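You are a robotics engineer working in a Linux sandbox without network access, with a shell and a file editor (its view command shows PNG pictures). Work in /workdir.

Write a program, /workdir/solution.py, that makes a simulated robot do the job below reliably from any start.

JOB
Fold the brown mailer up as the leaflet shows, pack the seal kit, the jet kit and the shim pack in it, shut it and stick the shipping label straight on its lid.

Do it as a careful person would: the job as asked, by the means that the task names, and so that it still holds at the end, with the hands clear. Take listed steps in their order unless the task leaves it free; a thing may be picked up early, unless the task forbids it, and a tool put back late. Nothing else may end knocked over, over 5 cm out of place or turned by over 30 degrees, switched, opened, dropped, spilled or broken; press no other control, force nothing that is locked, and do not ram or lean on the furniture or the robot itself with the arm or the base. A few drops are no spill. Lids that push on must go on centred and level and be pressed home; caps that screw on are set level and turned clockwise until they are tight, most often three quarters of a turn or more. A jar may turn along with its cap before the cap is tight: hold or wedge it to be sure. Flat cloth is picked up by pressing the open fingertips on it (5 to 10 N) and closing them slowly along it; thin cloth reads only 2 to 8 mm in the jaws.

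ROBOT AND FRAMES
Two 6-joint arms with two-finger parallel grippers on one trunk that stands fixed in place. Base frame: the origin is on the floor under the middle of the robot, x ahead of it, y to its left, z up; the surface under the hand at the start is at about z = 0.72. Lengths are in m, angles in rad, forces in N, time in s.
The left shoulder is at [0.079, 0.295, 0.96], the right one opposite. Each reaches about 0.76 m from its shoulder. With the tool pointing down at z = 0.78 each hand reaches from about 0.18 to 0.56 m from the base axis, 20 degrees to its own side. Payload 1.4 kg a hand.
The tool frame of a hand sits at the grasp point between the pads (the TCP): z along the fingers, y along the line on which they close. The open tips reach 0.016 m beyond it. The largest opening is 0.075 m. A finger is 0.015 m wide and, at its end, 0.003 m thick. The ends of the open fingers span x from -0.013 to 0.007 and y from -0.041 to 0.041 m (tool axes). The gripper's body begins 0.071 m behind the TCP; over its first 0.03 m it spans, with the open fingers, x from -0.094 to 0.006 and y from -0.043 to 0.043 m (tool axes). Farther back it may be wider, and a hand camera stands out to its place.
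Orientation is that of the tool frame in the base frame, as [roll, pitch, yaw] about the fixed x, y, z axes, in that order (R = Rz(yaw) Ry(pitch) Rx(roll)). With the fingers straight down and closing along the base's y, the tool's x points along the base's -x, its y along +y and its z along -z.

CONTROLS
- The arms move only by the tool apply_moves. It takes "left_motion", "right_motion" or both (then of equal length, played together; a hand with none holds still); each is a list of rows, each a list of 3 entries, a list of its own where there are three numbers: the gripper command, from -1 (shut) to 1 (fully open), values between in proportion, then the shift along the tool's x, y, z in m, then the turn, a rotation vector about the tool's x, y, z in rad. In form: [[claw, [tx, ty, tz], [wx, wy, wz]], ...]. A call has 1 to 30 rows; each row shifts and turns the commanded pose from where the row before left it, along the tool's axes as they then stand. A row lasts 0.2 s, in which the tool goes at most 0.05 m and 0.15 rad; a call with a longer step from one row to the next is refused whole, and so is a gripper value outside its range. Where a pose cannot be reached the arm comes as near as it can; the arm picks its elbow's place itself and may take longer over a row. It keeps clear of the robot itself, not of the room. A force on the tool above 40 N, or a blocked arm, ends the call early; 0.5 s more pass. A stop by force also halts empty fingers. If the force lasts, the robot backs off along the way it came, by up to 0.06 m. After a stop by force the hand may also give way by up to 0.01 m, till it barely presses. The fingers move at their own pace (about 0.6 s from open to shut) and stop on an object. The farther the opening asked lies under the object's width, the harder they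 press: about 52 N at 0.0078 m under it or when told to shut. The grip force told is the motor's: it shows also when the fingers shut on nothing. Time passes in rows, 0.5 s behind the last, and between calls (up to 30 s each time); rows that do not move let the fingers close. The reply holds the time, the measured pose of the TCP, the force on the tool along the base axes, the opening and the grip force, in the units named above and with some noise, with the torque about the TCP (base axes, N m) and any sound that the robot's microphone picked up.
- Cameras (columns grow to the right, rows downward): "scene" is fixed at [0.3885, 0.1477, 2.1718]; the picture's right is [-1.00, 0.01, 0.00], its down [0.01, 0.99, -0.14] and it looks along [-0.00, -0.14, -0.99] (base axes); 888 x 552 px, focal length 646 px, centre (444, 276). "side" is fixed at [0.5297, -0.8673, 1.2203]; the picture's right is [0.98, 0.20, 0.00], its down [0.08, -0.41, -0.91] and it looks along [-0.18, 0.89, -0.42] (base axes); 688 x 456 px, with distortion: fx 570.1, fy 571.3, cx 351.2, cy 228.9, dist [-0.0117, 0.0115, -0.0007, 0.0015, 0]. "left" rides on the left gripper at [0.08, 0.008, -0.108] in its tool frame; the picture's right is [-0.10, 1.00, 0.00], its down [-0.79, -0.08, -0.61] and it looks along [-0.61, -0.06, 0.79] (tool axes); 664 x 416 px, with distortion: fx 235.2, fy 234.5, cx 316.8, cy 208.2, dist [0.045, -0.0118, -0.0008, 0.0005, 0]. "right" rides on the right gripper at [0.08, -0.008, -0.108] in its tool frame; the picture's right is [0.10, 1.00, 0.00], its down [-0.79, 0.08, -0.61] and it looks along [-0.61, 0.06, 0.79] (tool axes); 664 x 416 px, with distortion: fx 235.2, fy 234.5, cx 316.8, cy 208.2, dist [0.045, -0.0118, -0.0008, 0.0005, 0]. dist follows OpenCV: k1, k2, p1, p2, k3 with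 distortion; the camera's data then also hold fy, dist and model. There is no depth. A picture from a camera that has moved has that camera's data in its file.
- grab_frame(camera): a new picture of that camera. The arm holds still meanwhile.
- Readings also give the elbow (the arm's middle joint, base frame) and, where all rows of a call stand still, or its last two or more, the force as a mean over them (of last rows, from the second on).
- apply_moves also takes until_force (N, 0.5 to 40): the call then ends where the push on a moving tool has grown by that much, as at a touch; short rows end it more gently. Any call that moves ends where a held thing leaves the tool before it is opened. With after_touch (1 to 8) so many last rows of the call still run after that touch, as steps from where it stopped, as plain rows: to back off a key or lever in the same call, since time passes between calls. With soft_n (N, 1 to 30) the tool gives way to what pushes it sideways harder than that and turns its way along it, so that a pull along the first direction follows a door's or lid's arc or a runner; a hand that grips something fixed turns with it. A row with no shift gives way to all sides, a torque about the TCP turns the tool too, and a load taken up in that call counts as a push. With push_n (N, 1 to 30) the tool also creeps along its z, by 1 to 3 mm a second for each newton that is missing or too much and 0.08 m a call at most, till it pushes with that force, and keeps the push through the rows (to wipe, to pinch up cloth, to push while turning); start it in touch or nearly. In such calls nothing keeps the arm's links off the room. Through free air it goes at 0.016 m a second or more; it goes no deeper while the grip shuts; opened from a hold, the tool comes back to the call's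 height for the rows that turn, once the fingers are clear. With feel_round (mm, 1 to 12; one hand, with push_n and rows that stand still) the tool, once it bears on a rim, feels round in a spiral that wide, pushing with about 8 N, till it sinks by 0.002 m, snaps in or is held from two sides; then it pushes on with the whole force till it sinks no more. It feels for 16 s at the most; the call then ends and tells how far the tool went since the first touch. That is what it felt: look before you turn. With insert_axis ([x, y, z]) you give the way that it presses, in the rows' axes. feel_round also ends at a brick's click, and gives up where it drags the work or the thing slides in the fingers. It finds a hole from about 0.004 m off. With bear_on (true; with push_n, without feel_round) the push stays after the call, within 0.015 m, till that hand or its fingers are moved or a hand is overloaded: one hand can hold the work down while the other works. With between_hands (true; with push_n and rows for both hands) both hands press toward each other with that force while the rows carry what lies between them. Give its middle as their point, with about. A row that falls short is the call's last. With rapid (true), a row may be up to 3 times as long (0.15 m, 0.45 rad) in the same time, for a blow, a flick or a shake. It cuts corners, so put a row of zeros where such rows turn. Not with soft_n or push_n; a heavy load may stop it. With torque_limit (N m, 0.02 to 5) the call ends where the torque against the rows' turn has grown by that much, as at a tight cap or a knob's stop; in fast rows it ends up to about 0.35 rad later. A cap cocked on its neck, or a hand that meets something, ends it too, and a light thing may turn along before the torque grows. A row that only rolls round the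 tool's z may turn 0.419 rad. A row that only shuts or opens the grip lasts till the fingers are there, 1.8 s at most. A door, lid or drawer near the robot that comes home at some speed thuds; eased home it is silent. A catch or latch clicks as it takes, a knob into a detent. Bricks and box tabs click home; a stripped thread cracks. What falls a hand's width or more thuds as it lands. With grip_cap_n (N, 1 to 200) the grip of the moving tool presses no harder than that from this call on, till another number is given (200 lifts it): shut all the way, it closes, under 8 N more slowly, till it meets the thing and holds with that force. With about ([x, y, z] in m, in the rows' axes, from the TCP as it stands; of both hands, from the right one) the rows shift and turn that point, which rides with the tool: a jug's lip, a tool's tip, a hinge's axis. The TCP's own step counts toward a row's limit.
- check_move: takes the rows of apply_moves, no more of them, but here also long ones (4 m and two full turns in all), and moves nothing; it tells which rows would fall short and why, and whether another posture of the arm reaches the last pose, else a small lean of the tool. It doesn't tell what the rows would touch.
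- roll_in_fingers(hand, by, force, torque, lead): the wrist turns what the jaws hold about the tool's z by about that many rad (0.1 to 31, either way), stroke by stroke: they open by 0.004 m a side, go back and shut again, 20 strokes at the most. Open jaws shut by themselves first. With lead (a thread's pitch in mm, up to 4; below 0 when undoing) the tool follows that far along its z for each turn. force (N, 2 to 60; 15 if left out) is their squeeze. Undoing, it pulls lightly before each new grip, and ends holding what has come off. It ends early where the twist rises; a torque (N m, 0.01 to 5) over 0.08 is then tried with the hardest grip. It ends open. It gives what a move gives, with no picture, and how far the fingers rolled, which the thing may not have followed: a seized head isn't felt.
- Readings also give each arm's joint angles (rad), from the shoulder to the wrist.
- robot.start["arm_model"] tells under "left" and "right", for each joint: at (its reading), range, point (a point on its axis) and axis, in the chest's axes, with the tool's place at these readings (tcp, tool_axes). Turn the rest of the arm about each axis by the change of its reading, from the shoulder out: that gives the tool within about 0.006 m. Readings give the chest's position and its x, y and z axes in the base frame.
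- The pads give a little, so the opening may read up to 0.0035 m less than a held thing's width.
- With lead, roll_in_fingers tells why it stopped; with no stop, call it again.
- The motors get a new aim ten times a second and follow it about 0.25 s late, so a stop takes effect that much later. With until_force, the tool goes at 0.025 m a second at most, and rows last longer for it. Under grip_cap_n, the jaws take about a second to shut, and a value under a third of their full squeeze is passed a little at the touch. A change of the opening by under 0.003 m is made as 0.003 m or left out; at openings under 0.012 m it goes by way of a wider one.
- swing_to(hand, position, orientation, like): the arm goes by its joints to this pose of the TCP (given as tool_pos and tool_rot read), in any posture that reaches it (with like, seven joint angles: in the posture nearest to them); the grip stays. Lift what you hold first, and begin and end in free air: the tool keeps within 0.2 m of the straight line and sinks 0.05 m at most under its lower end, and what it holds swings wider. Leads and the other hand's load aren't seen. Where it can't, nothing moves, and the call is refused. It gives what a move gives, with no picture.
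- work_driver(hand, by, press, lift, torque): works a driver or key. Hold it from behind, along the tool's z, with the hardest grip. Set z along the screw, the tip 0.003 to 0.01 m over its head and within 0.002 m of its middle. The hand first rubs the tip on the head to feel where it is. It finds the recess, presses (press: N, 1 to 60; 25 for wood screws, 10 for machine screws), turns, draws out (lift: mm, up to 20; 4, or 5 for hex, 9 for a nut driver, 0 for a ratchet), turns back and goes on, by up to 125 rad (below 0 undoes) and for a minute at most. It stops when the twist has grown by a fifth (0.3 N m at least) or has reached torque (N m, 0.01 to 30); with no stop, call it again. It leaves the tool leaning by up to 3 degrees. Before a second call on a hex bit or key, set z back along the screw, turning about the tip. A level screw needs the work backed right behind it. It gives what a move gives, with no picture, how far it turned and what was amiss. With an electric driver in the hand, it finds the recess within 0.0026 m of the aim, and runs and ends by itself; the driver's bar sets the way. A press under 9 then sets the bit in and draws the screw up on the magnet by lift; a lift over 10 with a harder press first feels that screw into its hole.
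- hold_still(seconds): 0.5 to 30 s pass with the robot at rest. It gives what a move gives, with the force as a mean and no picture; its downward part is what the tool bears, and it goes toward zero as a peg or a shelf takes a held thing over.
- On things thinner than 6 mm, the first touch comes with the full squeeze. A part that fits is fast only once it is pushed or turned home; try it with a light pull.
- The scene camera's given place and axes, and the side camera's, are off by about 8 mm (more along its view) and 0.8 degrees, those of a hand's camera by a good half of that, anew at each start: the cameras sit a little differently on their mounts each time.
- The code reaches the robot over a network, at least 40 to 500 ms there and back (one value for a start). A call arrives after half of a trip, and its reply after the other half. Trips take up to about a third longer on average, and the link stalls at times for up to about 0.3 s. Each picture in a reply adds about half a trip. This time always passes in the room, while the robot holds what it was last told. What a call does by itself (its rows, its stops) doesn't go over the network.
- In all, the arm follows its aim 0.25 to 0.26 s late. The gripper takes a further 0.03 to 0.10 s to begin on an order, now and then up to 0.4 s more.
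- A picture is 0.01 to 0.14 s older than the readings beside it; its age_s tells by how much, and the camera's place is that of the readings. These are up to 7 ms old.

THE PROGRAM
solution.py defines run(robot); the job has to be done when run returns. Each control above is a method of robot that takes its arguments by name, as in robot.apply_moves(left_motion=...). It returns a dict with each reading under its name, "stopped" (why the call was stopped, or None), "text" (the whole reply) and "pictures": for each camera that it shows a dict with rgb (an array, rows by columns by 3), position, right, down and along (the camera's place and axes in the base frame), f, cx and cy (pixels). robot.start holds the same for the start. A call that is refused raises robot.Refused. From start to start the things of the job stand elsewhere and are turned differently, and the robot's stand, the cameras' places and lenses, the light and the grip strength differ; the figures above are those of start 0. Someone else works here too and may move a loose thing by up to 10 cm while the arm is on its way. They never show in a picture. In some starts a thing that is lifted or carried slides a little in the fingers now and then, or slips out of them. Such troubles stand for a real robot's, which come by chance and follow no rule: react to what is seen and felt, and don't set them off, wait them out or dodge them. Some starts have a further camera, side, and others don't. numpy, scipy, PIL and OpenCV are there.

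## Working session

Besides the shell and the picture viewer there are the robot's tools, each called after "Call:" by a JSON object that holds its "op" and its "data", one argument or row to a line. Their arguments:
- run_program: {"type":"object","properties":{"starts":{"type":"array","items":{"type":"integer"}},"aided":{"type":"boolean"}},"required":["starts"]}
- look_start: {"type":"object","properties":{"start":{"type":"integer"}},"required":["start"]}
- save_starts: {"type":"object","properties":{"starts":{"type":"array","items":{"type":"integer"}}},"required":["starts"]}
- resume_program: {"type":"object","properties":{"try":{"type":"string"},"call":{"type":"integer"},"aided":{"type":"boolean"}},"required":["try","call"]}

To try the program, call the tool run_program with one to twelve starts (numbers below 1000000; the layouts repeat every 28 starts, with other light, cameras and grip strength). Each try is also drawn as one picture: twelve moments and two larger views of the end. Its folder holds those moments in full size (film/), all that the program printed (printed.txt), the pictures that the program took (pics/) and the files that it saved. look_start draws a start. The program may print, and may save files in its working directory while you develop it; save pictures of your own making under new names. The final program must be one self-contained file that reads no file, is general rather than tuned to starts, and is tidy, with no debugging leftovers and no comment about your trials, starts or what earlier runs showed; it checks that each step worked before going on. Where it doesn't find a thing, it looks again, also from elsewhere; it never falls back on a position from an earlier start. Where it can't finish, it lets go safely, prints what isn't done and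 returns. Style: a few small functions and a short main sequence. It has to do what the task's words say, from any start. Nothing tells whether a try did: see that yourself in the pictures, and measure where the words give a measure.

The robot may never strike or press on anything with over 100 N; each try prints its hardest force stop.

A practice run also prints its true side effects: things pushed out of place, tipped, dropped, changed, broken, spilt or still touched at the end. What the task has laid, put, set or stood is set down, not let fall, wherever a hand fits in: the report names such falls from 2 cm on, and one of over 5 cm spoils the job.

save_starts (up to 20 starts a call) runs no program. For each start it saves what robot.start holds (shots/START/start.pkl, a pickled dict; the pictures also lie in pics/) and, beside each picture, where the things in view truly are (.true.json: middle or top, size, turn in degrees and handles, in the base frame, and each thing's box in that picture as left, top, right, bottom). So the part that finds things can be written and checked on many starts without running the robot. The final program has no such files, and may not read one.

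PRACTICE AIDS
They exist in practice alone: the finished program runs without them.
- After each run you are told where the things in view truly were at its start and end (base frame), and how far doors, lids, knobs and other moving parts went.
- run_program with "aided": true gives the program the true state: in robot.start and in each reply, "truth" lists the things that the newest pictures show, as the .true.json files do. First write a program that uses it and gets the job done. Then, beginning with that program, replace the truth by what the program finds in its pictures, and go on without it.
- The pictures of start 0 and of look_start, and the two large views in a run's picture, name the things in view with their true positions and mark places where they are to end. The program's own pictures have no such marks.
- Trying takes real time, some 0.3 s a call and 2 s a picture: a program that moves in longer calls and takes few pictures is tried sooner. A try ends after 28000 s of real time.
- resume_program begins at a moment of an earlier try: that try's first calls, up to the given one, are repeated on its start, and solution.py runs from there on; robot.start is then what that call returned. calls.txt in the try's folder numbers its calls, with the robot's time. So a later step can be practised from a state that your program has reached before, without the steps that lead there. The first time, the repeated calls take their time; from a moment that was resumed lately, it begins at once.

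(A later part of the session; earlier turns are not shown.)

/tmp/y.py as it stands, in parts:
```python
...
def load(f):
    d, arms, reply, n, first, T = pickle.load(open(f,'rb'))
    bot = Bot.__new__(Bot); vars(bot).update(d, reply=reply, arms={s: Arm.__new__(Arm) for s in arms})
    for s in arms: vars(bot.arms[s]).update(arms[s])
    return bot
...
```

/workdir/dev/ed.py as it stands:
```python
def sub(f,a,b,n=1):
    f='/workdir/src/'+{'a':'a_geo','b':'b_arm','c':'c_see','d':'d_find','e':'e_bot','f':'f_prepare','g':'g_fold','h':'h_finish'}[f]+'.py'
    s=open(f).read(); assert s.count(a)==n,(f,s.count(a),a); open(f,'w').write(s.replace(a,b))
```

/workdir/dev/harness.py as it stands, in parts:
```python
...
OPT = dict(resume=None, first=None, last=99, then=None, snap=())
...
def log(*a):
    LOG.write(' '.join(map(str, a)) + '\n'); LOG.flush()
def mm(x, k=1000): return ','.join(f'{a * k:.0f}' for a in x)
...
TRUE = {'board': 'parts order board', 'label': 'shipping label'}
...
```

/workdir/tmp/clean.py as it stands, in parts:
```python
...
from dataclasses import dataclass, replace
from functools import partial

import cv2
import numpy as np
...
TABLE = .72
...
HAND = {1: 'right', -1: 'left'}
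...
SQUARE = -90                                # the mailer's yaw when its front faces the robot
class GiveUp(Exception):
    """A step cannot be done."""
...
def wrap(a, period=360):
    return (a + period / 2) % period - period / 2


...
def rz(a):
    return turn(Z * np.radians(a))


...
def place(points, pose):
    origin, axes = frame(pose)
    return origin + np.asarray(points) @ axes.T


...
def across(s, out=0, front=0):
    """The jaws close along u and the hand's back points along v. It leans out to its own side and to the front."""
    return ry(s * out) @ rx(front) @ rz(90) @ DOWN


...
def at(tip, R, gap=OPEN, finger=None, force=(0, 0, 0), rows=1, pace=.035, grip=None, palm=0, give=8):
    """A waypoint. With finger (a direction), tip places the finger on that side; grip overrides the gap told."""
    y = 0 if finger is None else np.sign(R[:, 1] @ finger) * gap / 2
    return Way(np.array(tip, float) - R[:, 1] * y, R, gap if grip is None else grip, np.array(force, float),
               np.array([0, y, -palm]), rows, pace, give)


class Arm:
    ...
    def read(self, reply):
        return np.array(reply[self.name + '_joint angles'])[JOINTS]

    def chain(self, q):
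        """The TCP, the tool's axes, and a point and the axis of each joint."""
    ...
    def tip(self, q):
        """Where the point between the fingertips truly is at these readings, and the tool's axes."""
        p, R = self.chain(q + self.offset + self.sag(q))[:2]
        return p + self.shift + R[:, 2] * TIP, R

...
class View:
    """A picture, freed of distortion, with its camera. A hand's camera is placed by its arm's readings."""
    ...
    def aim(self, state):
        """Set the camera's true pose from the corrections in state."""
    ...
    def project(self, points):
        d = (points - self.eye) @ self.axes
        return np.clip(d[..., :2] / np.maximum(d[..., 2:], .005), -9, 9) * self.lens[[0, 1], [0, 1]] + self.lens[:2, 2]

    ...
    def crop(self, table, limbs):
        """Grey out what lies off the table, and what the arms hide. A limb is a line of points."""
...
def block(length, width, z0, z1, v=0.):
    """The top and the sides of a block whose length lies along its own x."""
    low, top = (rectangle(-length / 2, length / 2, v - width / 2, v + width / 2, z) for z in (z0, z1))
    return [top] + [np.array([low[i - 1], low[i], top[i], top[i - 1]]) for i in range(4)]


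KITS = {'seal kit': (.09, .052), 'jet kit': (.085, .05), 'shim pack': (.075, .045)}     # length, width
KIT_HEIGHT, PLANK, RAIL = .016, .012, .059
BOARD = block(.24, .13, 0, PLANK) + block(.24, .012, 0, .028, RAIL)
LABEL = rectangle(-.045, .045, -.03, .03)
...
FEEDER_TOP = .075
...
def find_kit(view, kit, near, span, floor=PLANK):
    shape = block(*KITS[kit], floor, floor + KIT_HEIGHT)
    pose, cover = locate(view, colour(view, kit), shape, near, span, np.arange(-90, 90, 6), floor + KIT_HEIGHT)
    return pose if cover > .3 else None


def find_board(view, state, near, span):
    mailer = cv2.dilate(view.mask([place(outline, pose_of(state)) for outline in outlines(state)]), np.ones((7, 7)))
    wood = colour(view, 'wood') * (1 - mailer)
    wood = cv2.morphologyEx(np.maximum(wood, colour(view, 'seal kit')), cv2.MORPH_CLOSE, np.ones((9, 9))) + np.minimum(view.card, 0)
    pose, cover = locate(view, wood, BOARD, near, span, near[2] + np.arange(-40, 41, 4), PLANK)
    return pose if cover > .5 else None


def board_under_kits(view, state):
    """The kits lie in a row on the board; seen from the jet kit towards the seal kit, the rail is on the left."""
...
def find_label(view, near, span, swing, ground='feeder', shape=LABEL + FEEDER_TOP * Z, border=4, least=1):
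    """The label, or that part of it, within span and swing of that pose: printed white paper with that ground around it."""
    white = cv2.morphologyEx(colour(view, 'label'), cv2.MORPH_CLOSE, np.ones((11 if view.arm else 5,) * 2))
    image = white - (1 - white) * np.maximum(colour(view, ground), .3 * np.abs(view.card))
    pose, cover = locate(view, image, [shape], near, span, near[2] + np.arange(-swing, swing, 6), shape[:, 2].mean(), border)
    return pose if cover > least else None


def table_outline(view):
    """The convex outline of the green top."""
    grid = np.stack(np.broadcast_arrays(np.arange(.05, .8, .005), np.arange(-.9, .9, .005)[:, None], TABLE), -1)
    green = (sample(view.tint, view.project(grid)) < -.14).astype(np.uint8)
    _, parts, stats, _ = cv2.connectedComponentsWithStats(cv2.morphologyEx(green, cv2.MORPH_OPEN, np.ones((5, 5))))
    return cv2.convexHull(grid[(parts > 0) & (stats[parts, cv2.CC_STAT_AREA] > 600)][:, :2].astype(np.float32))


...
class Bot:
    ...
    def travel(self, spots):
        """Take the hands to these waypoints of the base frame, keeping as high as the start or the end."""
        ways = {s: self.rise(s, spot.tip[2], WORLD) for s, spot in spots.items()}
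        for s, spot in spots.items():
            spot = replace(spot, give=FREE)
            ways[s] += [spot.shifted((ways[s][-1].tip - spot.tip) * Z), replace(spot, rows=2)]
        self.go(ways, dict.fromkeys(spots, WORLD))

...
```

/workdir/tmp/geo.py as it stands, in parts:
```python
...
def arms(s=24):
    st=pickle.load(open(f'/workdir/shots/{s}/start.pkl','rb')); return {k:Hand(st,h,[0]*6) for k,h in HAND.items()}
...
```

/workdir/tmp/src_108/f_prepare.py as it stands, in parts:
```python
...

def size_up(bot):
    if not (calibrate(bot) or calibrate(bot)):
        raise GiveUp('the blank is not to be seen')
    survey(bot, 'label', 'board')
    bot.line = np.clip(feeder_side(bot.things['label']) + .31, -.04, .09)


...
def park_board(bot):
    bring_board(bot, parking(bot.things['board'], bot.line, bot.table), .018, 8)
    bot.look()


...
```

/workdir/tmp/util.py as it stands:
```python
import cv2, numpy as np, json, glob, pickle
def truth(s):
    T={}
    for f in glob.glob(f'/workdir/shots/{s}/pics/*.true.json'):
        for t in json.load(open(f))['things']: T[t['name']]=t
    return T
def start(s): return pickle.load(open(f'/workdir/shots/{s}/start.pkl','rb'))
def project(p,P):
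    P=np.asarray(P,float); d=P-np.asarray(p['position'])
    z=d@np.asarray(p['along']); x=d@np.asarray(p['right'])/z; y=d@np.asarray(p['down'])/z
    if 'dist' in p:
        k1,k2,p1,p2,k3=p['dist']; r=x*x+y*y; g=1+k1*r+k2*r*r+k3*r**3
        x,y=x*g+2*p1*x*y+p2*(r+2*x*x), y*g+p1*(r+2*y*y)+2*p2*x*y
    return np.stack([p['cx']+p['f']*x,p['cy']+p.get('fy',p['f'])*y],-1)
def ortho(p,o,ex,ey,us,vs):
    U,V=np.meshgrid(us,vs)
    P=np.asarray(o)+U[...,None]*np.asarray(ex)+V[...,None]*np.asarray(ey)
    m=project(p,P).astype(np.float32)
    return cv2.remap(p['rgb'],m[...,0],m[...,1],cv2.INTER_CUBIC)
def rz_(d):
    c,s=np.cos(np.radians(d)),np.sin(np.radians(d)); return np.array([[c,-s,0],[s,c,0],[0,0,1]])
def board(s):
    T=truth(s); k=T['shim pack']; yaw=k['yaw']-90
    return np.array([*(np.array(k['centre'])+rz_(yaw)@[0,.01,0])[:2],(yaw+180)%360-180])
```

```bash
cd /workdir; cut -c1-200 runs/108_start72/log.txt | head -50; ls runs/108_start72/pics | grep -v json | tr '\n' ' '; cat src/d_find.py
```

```text
==== 0 find the things call 0 sim 0 real 0
1 4s size_up/calibrate:790 R 250,1,172 e-0,1,2 F0,0,2 w75 L -250,2,172 e0,2,2 F0,0,1 w75 M207,-21,1/6
5 9s size_up/calibrate:790 R 16,14,111 e-0,0,1 F-0,0,1 w75 L -283,44,109 e-2,-0,-1 F-1,-0,0 w75 M-9,-5,1/0
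8 11s size_up/calibrate:790 R 58,130,121 e-1,0,1 F-0,-4,-0 w75 L -299,168,122 e-0,1,2 F1,-1,0 w75 M-9,-5,1/0
11 14s size_up/calibrate:790 R 17,133,201 e-2,-1,1 F-1,-2,-1 w75 L -259,162,200 e0,-1,-0 F-1,-3,-1 w75 M-9,-5,1/0
14 18s size_up/calibrate:790 R 12,64,218 e-0,-1,-2 F0,1,0 w75 L -267,94,219 e0,1,-1 F0,1,1 w75 M-9,-5,1/0
17 24s size_up/survey:813 R -97,-21,250 e1,-0,-0 F2,-1,-1 w50 L -317,2,249 e-1,-1,-2 F-1,-0,-2 w50 M4,17,1/-0
    find_label scene pic12 412,-407/-26
19 28s size_up/survey:813 R 267,-101,248 e1,-1,-2 F-1,-0,0 w50 L -689,3,249 e0,1,-1 F1,-0,-1 w50 M4,17,1/-0
   SURVEY pic13 label 412,-407/-26 err -17,2/-1 z0.075 T0 board 361,151/-23 err -16,1/-0 z0.014 T0
   CAL scene [-5.0, 3.6, -6.5, 0.4, 0.8, -0.5, 0.0, 0.0, 0.0, 0.0, 0.0, 0.0, 0.0, 0.0, 0.0] right [3.4, 0.1, 0.5, 0.3, -0.0, 0.1, 0.1, -1.1, 1.1, 2.8, -1.0, -1.2, 7.2, 3.0, -4.7] left [-1.6, -1.0, -0.
==== 1 slide the board out of the way call 19 sim 28 real 62
21 30s bring_board/slide_board:881 L -689,3,249 e0,1,-1 F2,-0,-1 w50 M4,17,1/-0
23 33s bring_board/slide_board:885 L -417,101,111 e-0,-1,1 F-1,-2,1 w36 M4,17,1/-0
    find_board left pic14 360,150/-23
25 38s bring_board/slide_board:890 L -416,102,16 e1,1,-1 F0,1,1 w12 M4,17,1/-0
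26 42s bring_board/slide_board:896 L -597,136,17 e8,-1,0 F4,-5,0 w12 M4,17,1/-0
27 44s bring_board/slide_board:902 L -602,135,17 e3,-1,-0 F4,-2,1 w12 M4,17,1/-0
28 46s bring_board/slide_board:903 L -603,134,116 e2,-3,-4 F1,-0,-3 w36 M4,17,1/-0
29 50s bring_board/survey:813 R -97,-22,249 e1,-1,-1 F1,-0,-1 w50 L -317,1,248 e-0,-2,-2 F-1,-1,0 w50 M4,17,1/-0
31 54s bring_board/survey:813 R 266,-99,250 e-0,2,-0 F-2,-0,-1 w50 L -688,3,248 e1,0,-2 F0,0,-0 w50 M4,17,1/-0
33 58s bring_board/survey:813 R 50,31,248 e2,-3,-2 F2,-1,-1 w50 L -446,88,249 e2,0,-1 F-0,-1,-1 w50 M4,17,1/-0
==== FAILED 1 GiveUp('the board is not to be seen')
35 61s back_off:694 R 59,20,315 e-0,-0,-3 F-1,-2,-2 w75 M4,17,1/-0
36 62s back_off:696 R 60,20,315 e0,-0,-3 F0,-0,-2 w75 M4,17,1/-0
37 65s back_off:694 L -460,77,316 e1,1,-2 F-1,-4,-5 w75 M4,17,1/-0
38 66s back_off:696 L -460,78,317 e1,1,-1 F-0,-1,-1 w75 M4,17,1/-0
TRUTH liw=0 lwt=0 low=0 lfe=-0 lbe=0 B=-0 F=0 row=0 rbe=0 rwt=0 rfe=-0 riw=0 LID=-0 rw=0 TK=-0 lw=0
000_left.png 000_right.png 000_scene.png 000_side.png 002_scene.png 003_right.png 004_left.png 006_right.png 007_left.png 010_right.png 011_left.png 014_right.png 015_left.png 017_right.png 018_left.png 021_scene.png 023_scene.png 027_left.png 036_scene.png 038_scene.png 040_scene.png # ---------------------------------------------------------------- the other things

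def block(length, width, z0, z1, v=0.):
    """The top and the sides of a block whose length lies along its own x."""
    low, top = (rectangle(-length / 2, length / 2, v - width / 2, v + width / 2, z) for z in (z0, z1))
    return [top] + [np.array([low[i - 1], low[i], top[i], top[i - 1]]) for i in range(4)]


KITS = {'seal kit': (.09, .052), 'jet kit': (.085, .05), 'shim pack': (.075, .045)}     # length, width
KIT_HEIGHT, PLANK, RAIL = .016, .012, .059
BOARD = block(.24, .13, 0, PLANK) + block(.24, .012, 0, .028, RAIL)
LABEL = rectangle(-.045, .045, -.03, .03)
FEEDER = rectangle(-.022, .097, -.06, .06)  # seen from the label, whose x points into the feeder
FEEDER_TOP = .075


def colour(view, thing):
    """How much each pixel looks like that thing, from 0 to 1."""
    light = view.rgb.min(-1) / GREEN[1]
    return np.clip({'jet kit': (view.tint - .45) * 5, 'seal kit': (-.37 - view.tint) * 8,
                    'shim pack': np.minimum(view.warmth - view.tint - .45, view.tint + .2) * 5,
                    'label': np.minimum((light - 1.15) * 4, (.32 - np.abs(view.warmth)) * 10),
                    'wood': np.maximum(view.card, np.min([(view.tint + .05) * 25, (view.warmth - .09) * 25, (light - .9) * 5], 0)),
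                    'feeder': np.minimum((.3 - np.abs(light - .62)) * 7, (.04 - view.warmth) * 20), 'card': view.card}[thing], 0, 1)


def locate(view, image, polygons, near, span, yaws, height, border=2):
    """A coarse and then a fine search. Gives the pose and its mean cover."""
    pose, _ = search(view, image, polygons, near, span, yaws, .004, height, border)
    return search(view, image, polygons, pose, .008, pose[2] + np.arange(-6, 6.1), .001, height, 2 * border)


def find_kit(view, kit, near, span, floor=PLANK):
    shape = block(*KITS[kit], floor, floor + KIT_HEIGHT)
    pose, cover = locate(view, colour(view, kit), shape, near, span, np.arange(-90, 90, 6), floor + KIT_HEIGHT)
    return pose if cover > .3 else None


def find_board(view, state, near, span):
    mailer = cv2.dilate(view.mask([place(outline, pose_of(state)) for outline in outlines(state)]), np.ones((7, 7)))
    wood = colour(view, 'wood') * (1 - mailer)
    wood = cv2.morphologyEx(np.maximum(wood, colour(view, 'seal kit')), cv2.MORPH_CLOSE, np.ones((9, 9))) + np.minimum(view.card, 0)
    pose, cover = locate(view, wood, BOARD, near, span, near[2] + np.arange(-40, 41, 4), PLANK)
    return pose if cover > .5 else None


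def board_under_kits(view, state):
    """The kits lie in a row on the board; seen from the jet kit towards the seal kit, the rail is on the left."""
    kits = [find_kit(view, kit, (.5, .3, 0), .3) for kit in KITS]
    if any(kit is None for kit in kits):
        return None
    row = kits[0] - kits[1]
    return find_board(view, state, np.array([*np.median(kits, 0)[:2], np.degrees(np.arctan2(row[1], row[0]))]), .08)


def find_label(view, near, span, swing, ground='feeder', shape=LABEL + FEEDER_TOP * Z, border=4, least=1):
    """The label, or that part of it, within span and swing of that pose: printed white paper with that ground around it."""
    white = cv2.morphologyEx(colour(view, 'label'), cv2.MORPH_CLOSE, np.ones((11 if view.arm else 5,) * 2))
    image = white - (1 - white) * np.maximum(colour(view, ground), .3 * np.abs(view.card))
    pose, cover = locate(view, image, [shape], near, span, near[2] + np.arange(-swing, swing, 6), shape[:, 2].mean(), border)
    return pose if cover > least else None


def table_outline(view):
    """The convex outline of the green top."""
    grid = np.stack(np.broadcast_arrays(np.arange(.05, .8, .005), np.arange(-.9, .9, .005)[:, None], TABLE), -1)
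    green = (sample(view.tint, view.project(grid)) < -.14).astype(np.uint8)
    _, parts, stats, _ = cv2.connectedComponentsWithStats(cv2.morphologyEx(green, cv2.MORPH_OPEN, np.ones((5, 5))))
    return cv2.convexHull(grid[(parts > 0) & (stats[parts, cv2.CC_STAT_AREA] > 600)][:, :2].astype(np.float32))


def rim_of(outline, pose):
    return place(np.linspace(outline, np.roll(outline, 1, 0), 7).reshape(-1, 3), pose).T[:2]


def feeder_side(label):
    """The y up to which the feeder is in the way of the folding."""
    x, y = rim_of(FEEDER, label)
    return (y - np.maximum(x - .5, 0)).max()


def parking(board, line, table):
    """The nearest pose at which the board is on the table, clear of the folding, and has its kits within reach."""
    def fault(pose):
        x, y = rim_of(BOARD[0], pose)
        kits = place([(u, -.01, 0) for u in (-.08, 0, .08)], pose)[:, :2] - shoulder(-1)
        radius = np.linalg.norm(kits, axis=1)
        reach = .475 + .1 * np.abs(kits @ [-sin(pose[2]), cos(pose[2])]) / radius
        inset = min(cv2.pointPolygonTest(table, corner[:2], True) for corner in place(BOARD[0], pose))
        return np.maximum([np.minimum(line + .31 - y, .5 - x).max(), (line + .2 - y).max(), (radius - reach).max(),
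                           .2 + .1 * abs(sin(pose[2])) - kits[:, 0].min(), -.02 - inset,
                           (x.max() - .61) * (pose != board).any()], 0).sum()
    moves = np.mgrid[-.22:.07:.02, -.04:.25:.02, -60:61:15].reshape(3, -1).T.round(3)
    return board + min(moves, key=lambda move: 20 * fault(board + move) + np.linalg.norm(move * [1, 1, .002]))
```

```bash
cd /workdir; cat src/c_see.py
```

```text
# ---------------------------------------------------------------- seeing

GREEN = np.float32([107, 140, 118])         # pictures are balanced so that the table has this colour


class View:
    """A picture, freed of distortion, with its camera. A hand's camera is placed by its arm's readings."""

    def __init__(self, picture, name, arm=None, q=None):
        self.name, self.arm = name, arm
        self.lens = np.array([[picture['f'], 0, picture['cx'] - .5],
                              [0, picture.get('fy', picture['f']), picture['cy'] - .5], [0, 0, 1]])
        rgb = np.ascontiguousarray(picture['rgb'])
        if 'dist' in picture:
            rgb = cv2.undistort(rgb, self.lens, np.array(picture['dist']))
        rgb = cv2.GaussianBlur(rgb.astype(np.float32), (0, 0), .6) + 10
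        table = rgb[(rgb[..., 0] < .9 * rgb[..., 1]) & (rgb[..., 2] < rgb[..., 1])][::7]
        self.rgb = rgb * GREEN / np.median(table, 0) if len(table) > 200 else rgb
        self.tint = np.log(self.rgb[..., 0] / self.rgb[..., 1])
        self.shade = np.log(self.rgb[..., 0])
        self.warmth = np.log(self.rgb[..., 1] / self.rgb[..., 2])
        self.card = np.clip((self.tint - .04) / .05, 0, 1) - np.clip((-.08 - self.tint) / .08, 0, 1)
        self.p = np.array(picture['position'])
        self.R = np.array([picture[k] for k in ('right', 'down', 'along')]).T
        if arm:
            p, R = arm.chain(q)[:2]
            self.p, self.R, self.q = R.T @ (self.p - p) - TIP * Z, R.T @ self.R, q + arm.sag(q)

    def aim(self, state):
        """Set the camera's true pose from the corrections in state."""
        fix = corrections(state, self.name)
        T = turn(np.radians(fix[3:6]))
        if self.arm:
            p, R = self.arm.chain(self.q + np.radians(fix[6:12]))[:2]
            self.eye, self.axes = fix[:3] + p + R @ (TIP * Z + T @ (self.p + fix[12:])), R @ T @ self.R
        else:
            self.eye, self.axes = fix[:3] + self.p, T @ self.R
        return self

    def rays(self, pixels):
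        return np.c_[pixels, np.ones(len(pixels))] @ np.linalg.inv(self.lens).T @ self.axes.T

    def project(self, points):
        d = (points - self.eye) @ self.axes
        return np.clip(d[..., :2] / np.maximum(d[..., 2:], .005), -9, 9) * self.lens[[0, 1], [0, 1]] + self.lens[:2, 2]

    def mask(self, polygons):
        return fill(self.tint.shape, [self.project(polygon) for polygon in polygons])

    def crop(self, table, limbs):
        """Grey out what lies off the table, and what the arms hide. A limb is a line of points."""
        keep = cv2.dilate(self.mask([np.c_[table[:, 0], np.full(len(table), TABLE)]]), np.ones((41, 41)))
        cv2.polylines(keep, [np.round(self.project(limb)).astype(np.int32) for limb in limbs], False, 0, 50)
        for image in self.rgb, self.tint, self.warmth, self.card:
            image[keep == 0] = 0
        return self


def corrections(state, name):
    """Of a camera: shift (3) and turn (3); of a hand's also its arm's joint offsets (6) and its mount's shift (3)."""
    return np.array([state.get((name, i), 0) for i in range(15)])


def fill(shape, polygons):
    mask = np.zeros(shape, np.float32)
    for polygon in polygons:
        cv2.fillPoly(mask, [np.round(polygon * 16).astype(np.int32)], 1, cv2.LINE_8, 4)
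    return mask


def sample(image, pixels):
    return cv2.remap(image, pixels.astype(np.float32), None, cv2.INTER_LINEAR)


def search(view, image, polygons, pose, span, yaws, cell=.004, height=0., border=0):
    """The pose within span of this one at which the polygons cover the most of image, and their mean cover.

    With a border (in cells), what lies in that band around them counts against the pose.
    """
    def flat(points):
        return (view.eye + (points - view.eye) * (view.eye[2] - TABLE - height) / (view.eye[2] - points[:, 2:]))[:, :2]
    shapes = [[(flat(place(p, (*pose[:2], yaw))) - pose[:2]) / cell for p in polygons] for yaw in yaws]
    r, n = int(max(np.abs(p).max() for shape in shapes for p in shape)) + border + 2, int(span / cell)
    steps = np.arange(-r - n, r + n + 1) * cell
    grid = np.stack(np.broadcast_arrays(pose[0] + steps, pose[1] + steps[:, None], TABLE + height), -1)
    top, best = sample(image, view.project(grid)), (-np.inf,)
    for yaw, shape in zip(yaws, shapes):
        mask = fill((2 * r + 1,) * 2, [p + r for p in shape])
        disc = cv2.getStructuringElement(cv2.MORPH_ELLIPSE, (2 * border + 1,) * 2)
        _, score, _, (i, j) = cv2.minMaxLoc(cv2.matchTemplate(top, 2 * mask - cv2.dilate(mask, disc), cv2.TM_CCORR))
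        best = max(best, (score, score / mask.sum(), pose[0] + (i - n) * cell, pose[1] + (j - n) * cell, yaw))
    return np.array(best[2:]), best[1]


def mount_shift(views):
    """How far a hand's camera sits from its nominal place, told by where its pictures show the open fingertips."""
    view, apexes, pixels = views[0], np.array([(.0053, -.0397, 0), (.0053, .0397, 0)]), []
    view.eye, view.axes = view.p, view.R
    for column, row in np.round(view.project(apexes)).astype(int):
        light = np.max([v.rgb[row - 24:row + 28, column - 24:column + 25, 1] for v in views], 0)
        low, high = np.percentile(light, [3, 60])
        dark = np.clip(1.5 - 2 * (light - low) / (high - low), 0, 1)
        width = dark.sum(1)
        above = np.flatnonzero(width[:-5] < 2)
        if not len(above) or width[above[-1] + 1] < 2:
            return np.zeros(3)
        i = above[-1]
        pixels.append((column - 24 + np.average(np.arange(49), weights=dark[i + 1:i + 5].sum(0)),
                       row - 24 + i + (2 - width[i]) / (width[i + 1] - width[i])))
    across = np.vstack([np.cross(ray, np.eye(3)) for ray in view.rays(np.array(pixels))])
    return np.linalg.lstsq(across, (across * np.repeat(apexes - view.p, 3, 0)).sum(1), rcond=None)[0]


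def pose_of(state):
    return np.array([state['x'], state['y'], state['yaw']])


def rim_points(state, shift=0):
    R, t = map(np.array, zip(*panel_frames(state).values()))
    return place(np.einsum('nij,nj->ni', R[RIM_PANEL], RIM_POINT + shift) + t[RIM_PANEL], pose_of(state))


def silhouette(view, state):
    return view.mask([place(outline, pose_of(state)) for outline in outlines(state)])


def edges(view, state, reach):
    """Where the picture shows the mailer's silhouette against the green table, within reach pixels of the model.

    Gives the numbers of the rim points found, their normals in the picture and their places along them.
    """
    a = view.aim(state).project(rim_points(state))
    way, out, up = (view.project(rim_points(state, shift)) - a
                    for shift in (RIM_WAY * .001, np.cross(RIM_WAY, Z) * .001, Z * HALF))
    normal = way[:, ::-1] * [1, -1] / (np.linalg.norm(way, axis=1)[:, None] + 1e-9)
    normal *= np.sign((normal * out).sum(1))[:, None]
    edge = a + normal * np.abs((normal * up).sum(1))[:, None]
    free = sample(silhouette(view, state), (edge + normal * 2.5)[:, None])[:, 0] < .1
    steps = np.arange(-reach - 4, reach + 4.1, .5)
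    tint = sample(view.tint, edge[:, None] + normal[:, None] * steps[:, None])
    windows = np.lib.stride_tricks.sliding_window_view(tint, 17, 1)
    inside, outside = windows[..., :5].mean(-1), windows[..., -5:].mean(-1)
    drop = windows[..., 6:8].mean(-1) - windows[..., 9:11].mean(-1)
    drop = np.where((inside > .06) & (outside < -.12), drop / (1 + .5 * np.abs(steps[8:-8]) / reach), 0)
    i = np.flatnonzero(free & (drop.max(1) > .05))
    j = drop[i].argmax(1)
    share = np.clip((windows[i, j, 4:13] - outside[i, j, None]) / (inside - outside)[i, j, None], 0, 1)
    return i, normal[i], (a[i] * normal[i]).sum(1) + steps[j + 4] + (share.sum(1) - .5) / 2


def fit(views, state, spread, reaches):
    """Adjust the entries of state named in spread (their likely errors) till the model's edges lie on the pictures'.

    Gives the new state and how many edge points agree with it in each view.
    """
    keys, sigma, first, x = list(spread), np.array(list(spread.values())), dict(state), np.zeros(len(spread))

    def moved(x):
        return {**first, **{key: first.get(key, 0) + change for key, change in zip(keys, x * sigma)}}

    def misses(x):
        state = moved(x)
        points = rim_points(state)
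        return [(view.aim(state).project(points[i]) * normal).sum(1) - seen for view, (i, normal, seen) in zip(views, found)]

    for reach in reaches:
        found = [edges(view, moved(x), reach) for view in views]
        miss = np.concatenate(misses(x))
        J = np.array([np.concatenate(misses(x + step * .01)) - miss for step in np.eye(len(x))]).T / .01
        change = np.zeros(len(x))
        for width in np.array([.6, .4, .25, .2, .2]) * reach:
            weighted = J.T / (1 + ((miss + J @ change) / width) ** 2) / 6
            change = -np.linalg.solve(weighted @ J + np.eye(len(x)), weighted @ miss + x)
        x = x + change
    return moved(x), [int((np.abs(miss) < 1.5).sum()) for miss in misses(x)]
```

```bash
cd /workdir; python -c "
from PIL import Image
ims=[Image.open(f'runs/108_start72/pics/{n}_scene.png') for n in ('023','036','038','040')]
W,H=ims[0].size
o=Image.new('RGB',(2*W,2*H))
for i,m in enumerate(ims): o.paste(m,((i%2)*W,(i//2)*H))
o.resize((1400,870)).save('tmp/v.png')"; cat dev/off.py | head -50
```

```text
"""offline access to a run's pictures: from off import *"""
import sys, glob, json, pickle, os, time
sys.path.insert(0, '/workdir/tmp')
exec(''.join(open(f).read() for f in sorted(glob.glob('/workdir/src/*.py'))))
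import util
def files(run): return [f for f in sorted(glob.glob(f'/workdir/runs/{run}/pics/*.png')) if not os.path.basename(f).startswith('000')]
def rgb(run, seq): return cv2.imread(files(run)[seq - 1])[..., ::-1].copy()
def pic(run, seq):
    f = files(run)[seq - 1]; p = json.load(open(f[:-3] + 'json')); p['rgb'] = rgb(run, seq); return p
ARMS = {n: Arm(util.start(0), n) for n in HAND.values()}
def looks(run): return pickle.load(open(f'/workdir/runs/{run}/looks.pkl', 'rb'))
def views(run, L):
    return [View({**m, 'rgb': rgb(run, m['seq'])}, name, ARMS.get(name), q).aim(L['state']) for m, name, q in L['views']]
def overlay(vs, state, out, scale=1, crop=True):
    ims = []
    for v in vs:
        v.aim(state); im = np.clip(v.rgb, 0, 255).astype(np.uint8)[..., ::-1].copy()
        P = [v.project(place(o, pose_of(state))) for o in outlines(state)]
        for p in P: cv2.polylines(im, [np.round(p * 16).astype(np.int32)], True, (255, 0, 255), 1, cv2.LINE_AA, 4)
        if v.name == 'scene':
            c = np.concatenate(P).mean(0).astype(int); im = cv2.resize(im[max(c[1] - 104, 0):max(c[1] - 104, 0) + 208, c[0] - 166:c[0] + 166], (664, 416))
        ims.append(im)
    cv2.imwrite(out, cv2.resize(np.hstack(ims), None, fx=scale, fy=scale, interpolation=cv2.INTER_AREA))
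```

View /workdir/tmp/v.png

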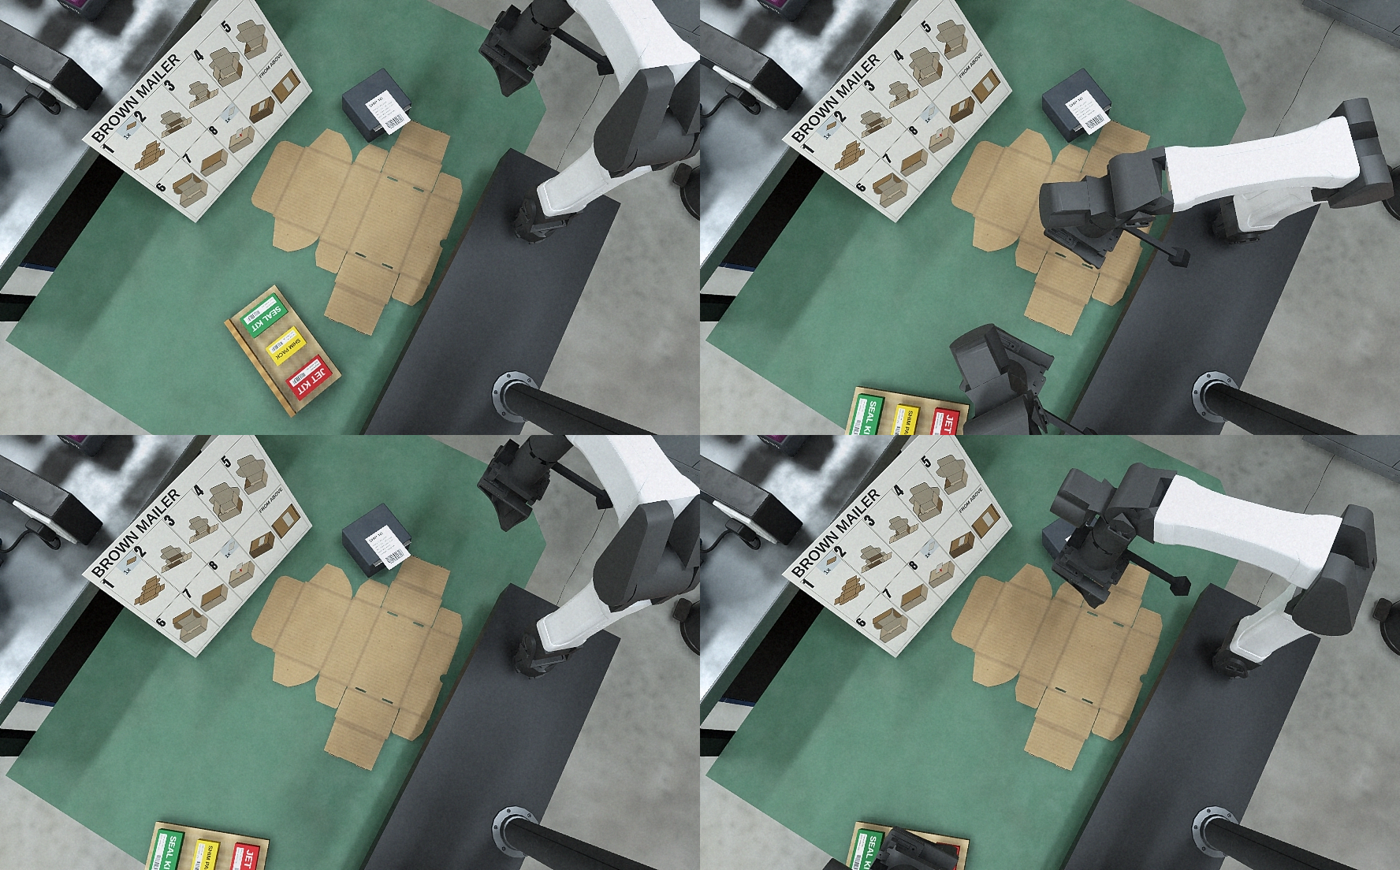

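```bash
cd /workdir/dev; cat > /tmp/cov.py <<'E'
from off import *
fs=sorted(glob.glob('/workdir/shots/*/pics/*scene.json'),key=lambda f:int(f.split('/')[3]))+sorted(glob.glob('/workdir/runs/10[68]_*/pics/000_scene.json'))
o=[]
for f in fs:
    p=json.load(open(f)); H,W=cv2.imread(f[:-4]+'png').shape[:2]
    R=np.array([p[k] for k in('right','down','along')]).T
    def vis(x,y,z=.73):
        d=(np.array([x,y,z])-p['position'])@R; u,v=d[:2]/d[2]*p['f']+[p['cx'],p['cy']]
        return 0<u<W and 0<v<H
    ys=np.arange(-1,1,.01)
    lim=[(min([y for y in ys if vis(x,y)],default=9),max([y for y in ys if vis(x,y)],default=-9)) for x in(.25,.45,.6)]
    o.append((min(l[1] for l in lim),f.split('/')[3],' '.join('%.2f..%.2f'%l for l in lim),np.round(p['position'],2),W,H,round(p['f'])))
for x in sorted(o,key=lambda x:x[0])[:14]: print(*x[1:])
print(len(o), np.percentile([x[0] for x in o],[10,25,50,75]))
E
PYTHONPATH=$PYTHONPATH:. python /tmp/cov.py
```

```text
108_start72 -0.92..0.26 -0.80..0.37 -0.72..0.46 [0.28 0.02 1.72] 888 552 563
106_start54 -1.00..0.30 -1.00..0.55 -0.88..0.65 [0.23 0.04 1.82] 888 552 642
108_start75 -1.00..0.32 -1.00..0.44 -1.00..0.53 [0.16 0.26 1.73] 888 552 552
9 -1.00..0.34 -0.95..0.42 -0.89..0.49 [0.25 0.28 1.76] 888 552 553
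47 -1.00..0.35 -1.00..0.44 -0.96..0.51 [0.21 0.25 1.74] 888 552 520
32 -1.00..0.38 -1.00..0.65 -1.00..0.84 [0.24 0.19 1.8 ] 888 552 578
108_start60 -1.00..0.39 -1.00..0.64 -1.00..0.83 [0.16 0.26 2.12] 888 552 758
42 -1.00..0.40 -1.00..0.54 -0.92..0.65 [0.33 0.1  1.83] 888 552 510
108_start74 -1.00..0.40 -0.92..0.48 -0.86..0.53 [0.44 0.12 1.85] 888 552 499
34 -1.00..0.41 -0.94..0.53 -0.85..0.62 [0.16 0.55 2.07] 888 552 758
36 -1.00..0.41 -0.96..0.54 -0.86..0.65 [0.24 0.21 1.83] 888 552 554
4 -1.00..0.42 -1.00..0.55 -1.00..0.64 [0.28 0.27 1.79] 888 552 495
11 -1.00..0.42 -1.00..0.60 -0.94..0.73 [0.14 0.41 2.11] 888 552 736
106_start57 -0.74..0.43 -0.91..0.79 -1.00..0.75 [0.2  0.18 1.82] 888 552 672
72 [0.4   0.47  0.665 0.815]
```

```bash
cd /workdir; sed -n 60,175p src/a_geo.py | grep -vE '^\s*$' | head -62; sed -n 76,108p dev/harness.py | cut -c1-250
```

```text
def rx(a):
    return turn(U * np.radians(a))
def ry(a):
    return turn(V * np.radians(a))
def rz(a):
    return turn(Z * np.radians(a))
def frame(pose):
    """Origin and axes of a pose (x, y, yaw) on the table."""
    return np.array([pose[0], pose[1], TABLE]), rz(pose[2])
def place(points, pose):
    origin, axes = frame(pose)
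    return origin + np.asarray(points) @ axes.T
def rectangle(u0, u1, v0, v1, z=0.):
    return np.array([(u0, v0, z), (u1, v0, z), (u1, v1, z), (u0, v1, z)])
def shoulder(s):
    return np.array([.06, -s * .3])
def across(s, out=0, front=0):
    """The jaws close along u and the hand's back points along v. It leans out to its own side and to the front."""
    return ry(s * out) @ rx(front) @ rz(90) @ DOWN
def along(s, out=0, front=0, yaw=0):
    """The jaws close along v and the hand's back points to the middle, less yaw."""
    return rx(front) @ ry(s * out) @ rz(90 + s * (90 - yaw)) @ DOWN
def heading(direction, lean, tilt=0):
    """The hand's back and its fingers' lean point in that direction; tilt leans it to the right of that."""
    return rz(direction - 90) @ across(1, tilt, lean)
def level(pitch):
    """The fingers point along x, this far below the level, one above the other."""
    return ry(pitch - 90) @ rz(90) @ DOWN
# ---------------------------------------------------------------- the blank
def make_panels():
    """name: (parent, direction across the crease, place of the crease, outline on the flat blank)"""
    def whole(half):
        return half + [(-u, v) for u, v in half[::-1]]
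    panels = {
        'base': (None, U, 0, whole([(.1035, -.0615), (.1035, .0615)])),
        'front wall': ('base', -V, .0615, whole([(.1, -.1325), (.1, -.0615)])),
        'back wall': ('base', V, .0615, whole([(.1, .0615), (.1, .1326)])),
        'lid': ('back wall', V, .1326, whole([(.0915, .1326), (.0915, .2515)])),
        'tuck': ('lid', V, .2515,
                 whole([(.0873, .2515), (.0873, .298), (.085, .307), (.079, .3135), (.069, .316)]))}
    ear = [(.1, .0645), (.158, .0645), (.158, .116), (.134, .13), (.1, .13)]
    inner = [(.2505, .0195), (.2535, .022), (.2535, .043), (.2505, .0455), (.2505, .056), (.181, .0595)]
    wing = [(.0915, .1345), (.11, .1405), (.125, .15), (.141, .167), (.154, .187), (.154, .223), (.0915, .2435)]
    for s, side in HAND.items():
        for name, parent, crease, outline in [
                ('front ear', 'front wall', .1, [(u, -v) for u, v in ear[::-1]]),
                ('back ear', 'back wall', .1, ear),
                ('outer wall', 'base', .1035, rectangle(.1035, .1743, -.0625, .0625)[:, :2]),
                ('wall top', side + ' outer wall', .1743, rectangle(.1743, .181, -.0595, .0595)[:, :2]),
                ('inner wall', side + ' wall top', .181, [(u, -v) for u, v in inner[::-1]] + inner),
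                ('wing', 'lid', .0915, wing)]:
            panels[f'{side} {name}'] = (parent, s * U, crease, [(s * u, v) for u, v in outline][::s])
    return {name: (*p[:3], np.array([(u, v, 0) for u, v in p[3]])) for name, p in panels.items()}
PANELS = make_panels()
HALF = .00135                               # half the card's thickness
LID_TOP = .0725
def panel_frames(folds):
    """Turn and shift of each panel, in the mailer's frame, with the creases at these angles."""
    rocked = rx(-folds.get('base', 0))      # the blank may have rocked back onto its lid
    frames = {'base': (rocked, Z * HALF + (V - rocked @ V) * .0615)}
    for name, (parent, out, crease, _) in list(PANELS.items())[1:]:
        R, t = frames[parent]
LOOKS = []
def track(views, state, choices, span):
    t = time.process_time(); new = _track(views, state, choices, span); spy = BOT.robot
    LOOKS.append(dict(views=[v.meta for v in views], state=dict(state), choices=choices, span=span, new=new, truth=copy.deepcopy(spy.T), n=spy.n, where=where()))
    pickle.dump(LOOKS, open('looks.pkl', 'wb'))
    if new is None: log('   LOOK failed'); return new
    o = [f"{ab(k)} {state[k]:.0f}>{new[k]:.0f}" + (f"({spy.T[k]['now']:.0f}{'?' * (spy.T[k]['n'] < spy.n - 3)})" if k in spy.T else '') for k in dict.fromkeys(k for c in choices for k in c[0])]
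    t_ = spy.T.get('brown mailer'); e = ''
    if t_: e = f"err {mm(pose_of(new)[:2] - t_['centre'][:2])}/{wrap(new['yaw'] - t_['yaw']):.1f}"
    log(f"   LOOK#{len(LOOKS) - 1} pic{spy.npic} {mm(pose_of(new)[:2])}/{new['yaw']:.1f} moved {mm((pose_of(new) - pose_of(state))[:2])}/{new['yaw'] - state['yaw']:.1f} {e}", *o, f'cpu {time.process_time() - t:.1f}')
    return new
def look(bot, *a, **k):
    _look(bot, *a, **k); checkpoint(bot, 'c'); log('   ck', bot.robot.last[0])
Bot.look = look
TRUE = {'board': 'parts order board', 'label': 'shipping label'}
def survey(bot, *names):
    v = _survey(bot, *names); o = []
    for n in names:
        p, t = bot.things[n], bot.robot.T.get(TRUE.get(n, n))
        o.append(f"{n} {mm(p[:2])}/{p[2]:.0f}" + (f" err {mm(p[:2] - t['centre'][:2])}/{wrap(p[2] - t['yaw'], 90):.0f} z{t['centre'][2] - TABLE:.3f} T{t['tilt']}" if t else ''))
    log(f'   SURVEY pic{bot.robot.npic}', *o); return v
for _n in ('find_board', 'find_kit', 'find_label'):
    def _f(*a, _g=globals()[_n], _n=_n, **k):
        r = _g(*a, **k)
        if a[0].arm or _n == 'find_label': log('   ', _n, a[0].name, f'pic{BOT.robot.npic}', None if r is None else f'{mm(r[:2])}/{r[2]:.0f}')
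        return r
    globals()[_n] = _f
_Upset = Upset.__init__
def upset_init(e, *a):
    _Upset(e, *a)
    if LOG and 'reach' not in str(a) and 'row' not in str(a): log('   raise', *a, where())
Upset.__init__ = upset_init
STEP = [0]
```

```bash
cd /workdir/dev; cat > /tmp/cov.py <<'E'
from off import *
fs=sorted(glob.glob('/workdir/shots/*/pics/*scene.json'),key=lambda f:int(f.split('/')[3]))
L={}
for f in fs:
    p=json.load(open(f)); p['rgb']=cv2.imread(f[:-4]+'png')[...,::-1].copy(); H,W=p['rgb'].shape[:2]
    v=View(p,'scene').aim({}); T=table_outline(v)
    ys=np.arange(0,.9,.01); r=[]
    for x in .3,.45,.6:
        y=max([y for y in ys if cv2.pointPolygonTest(T,(x,y),False)>0],default=0)
        u=v.project(np.array([x,y+.03,TABLE])); r.append('%.2f'%y+('' if 0<u[0]<W and 0<u[1]<H else '+'))
    L.setdefault(int(f.split('/')[3])%28,[]).append(' '.join(r))
for k,v in L.items(): print(k,' | '.join(v))
E
PYTHONPATH=$PYTHONPATH:. python /tmp/cov.py
```

```text
0 0.51 0.51 0.51 | 0.49+ 0.50 0.50
1 0.53 0.60 0.60 | 0.48 0.57 0.61
2 0.41 0.45 0.45 | 0.45 0.48 0.48
3 0.52 0.52 0.52 | 0.50 0.52 0.54
4 0.44+ 0.48 0.48 | 0.43+ 0.45 0.45
5 0.50 0.50 0.50 | 0.52 0.52 0.52
6 0.55 0.58 0.58 | 0.34 0.51+ 0.56
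7 0.58 0.61 0.61 | 0.57 0.60 0.60
8 0.51 0.51 0.51 | 0.44+ 0.53+ 0.53
9 0.36+ 0.42+ 0.49+ | 0.49 0.49 0.48+
10 0.48 0.48 0.48 | 0.52 0.52 0.52
11 0.44+ 0.52 0.52 | 0.42 0.50 0.50
12 0.35 0.43 0.43 | 0.35 0.43 0.43
13 0.49 0.52 0.55 | 0.57 0.57 0.57
14 0.41 0.41 0.41 | 0.38 0.42 0.42
15 0.51 0.52 0.53 | 0.50+ 0.57 0.57
16 0.39 0.42 0.42 | 0.39 0.44 0.44
17 0.58 0.58 0.58 | 0.56 0.56 0.56
18 0.32 0.41 0.50 | 0.38 0.48 0.48
19 0.46 0.46 0.46 | 0.37+ 0.44+ 0.48
20 0.42 0.46 0.46
21 0.55 0.55 0.55
22 0.36 0.42 0.42
23 0.36 0.42 0.42
24 0.58 0.58 0.58
25 0.55+ 0.61+ 0.61
26 0.48 0.48 0.48
27 0.45 0.48 0.48
```

```bash
cd /workdir/dev; cat > /tmp/x.py <<'E'
from ed import sub
a=open('/workdir/src/f_prepare.py').read()
i=a.index("def survey(bot"); j=a.index("def size_up")
sub('f', a[i:j], '''def sight(bot, view, name):
    """The pose of that thing, if all of it is in this picture."""
    if name == 'label':
        pose, outline = find_label(view, (.5, -.38, 0), .25, 90), LABEL + FEEDER_TOP * Z
    elif name == 'board':
        pose = board_under_kits(view, bot.state) if bot.board_home is None else find_board(view, bot.state, bot.things[name], .2)
        outline = BOARD[0]
    else:
        pose, outline = find_kit(view, name, (.45, .2, 0), .4), block(*KITS[name], PLANK, PLANK + KIT_HEIGHT)[0]
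    return pose if pose is not None and view.shows(place(outline, pose)) else None


def survey(bot, *names):
    """Find these things with the arms in one place after another: by the scene camera, failing that by the hands' cameras."""
    missing = list(names)
    for s, (x, u) in product((None, -1, 1), ((.26, .11), (.22, .48), (.33, .25))):
        bot.travel({side: at((x, -side * u, .25), rz(SQUARE) @ across(side, 10, 10), .05) for side in HAND})
        view = bot.view(s)
        if s is None:
            bot.table = cv2.convexHull(np.vstack([bot.table, table_outline(view)]))
            view.crop(bot.table, [np.vstack([arm.chain(arm.q)[2], arm.tip(arm.q)[0]]) for arm in bot.arms.values()])
        for name in list(missing):
            pose = sight(bot, view, name)
            if pose is not None:
                bot.things[name] = pose
                missing.remove(name)
        if not missing:
            return
    raise GiveUp(f'the {missing[0]} is not to be seen')


''')
sub('a', "from functools import partial\n", "from functools import partial\nfrom itertools import product\n")
sub('c', '''    def mask(self, polygons):''', '''    def shows(self, points):
        pixels = self.project(points)
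        return pixels.min() > 3 and (pixels < np.array(self.tint.shape[::-1]) - 4).all()

    def mask(self, polygons):''')
E
PYTHONPATH=. python /tmp/x.py; cd ..; cat > /tmp/then.py <<'E'

def handtest(bot):
    for k in range(2):
        if k == 0: size_up(bot); home = bot.things['board']
        else: park_board(bot)
        for x, u in (.26, .11), (.22, .48), (.33, .25):
            bot.travel({side: at((x, -side * u, .25), rz(SQUARE) @ across(side, 10, 10), .05) for side in HAND})
            bot.view()
            for s in -1, 1:
                view = bot.view(s); o = []
                for n in ['label', 'board', *KITS]:
                    p = sight(bot, view, n); t = bot.robot.T.get(TRUE.get(n, n))
                    o.append(f"{n[:4]} " + ('-' if p is None else f"{mm(p[:2] - t['centre'][:2])}/{wrap(p[2] - t['yaw'], 90):.0f}"))
                log('HT', k, x, s, f'pic{bot.robot.npic}', *o)
        log('HT gauge', mm(bot.pose[:2] - bot.robot.T['brown mailer']['centre'][:2]))
OPT.update(then=handtest, last=-1)
E
dev/build "$(cat /tmp/then.py)"
```

```text
(no output)
```

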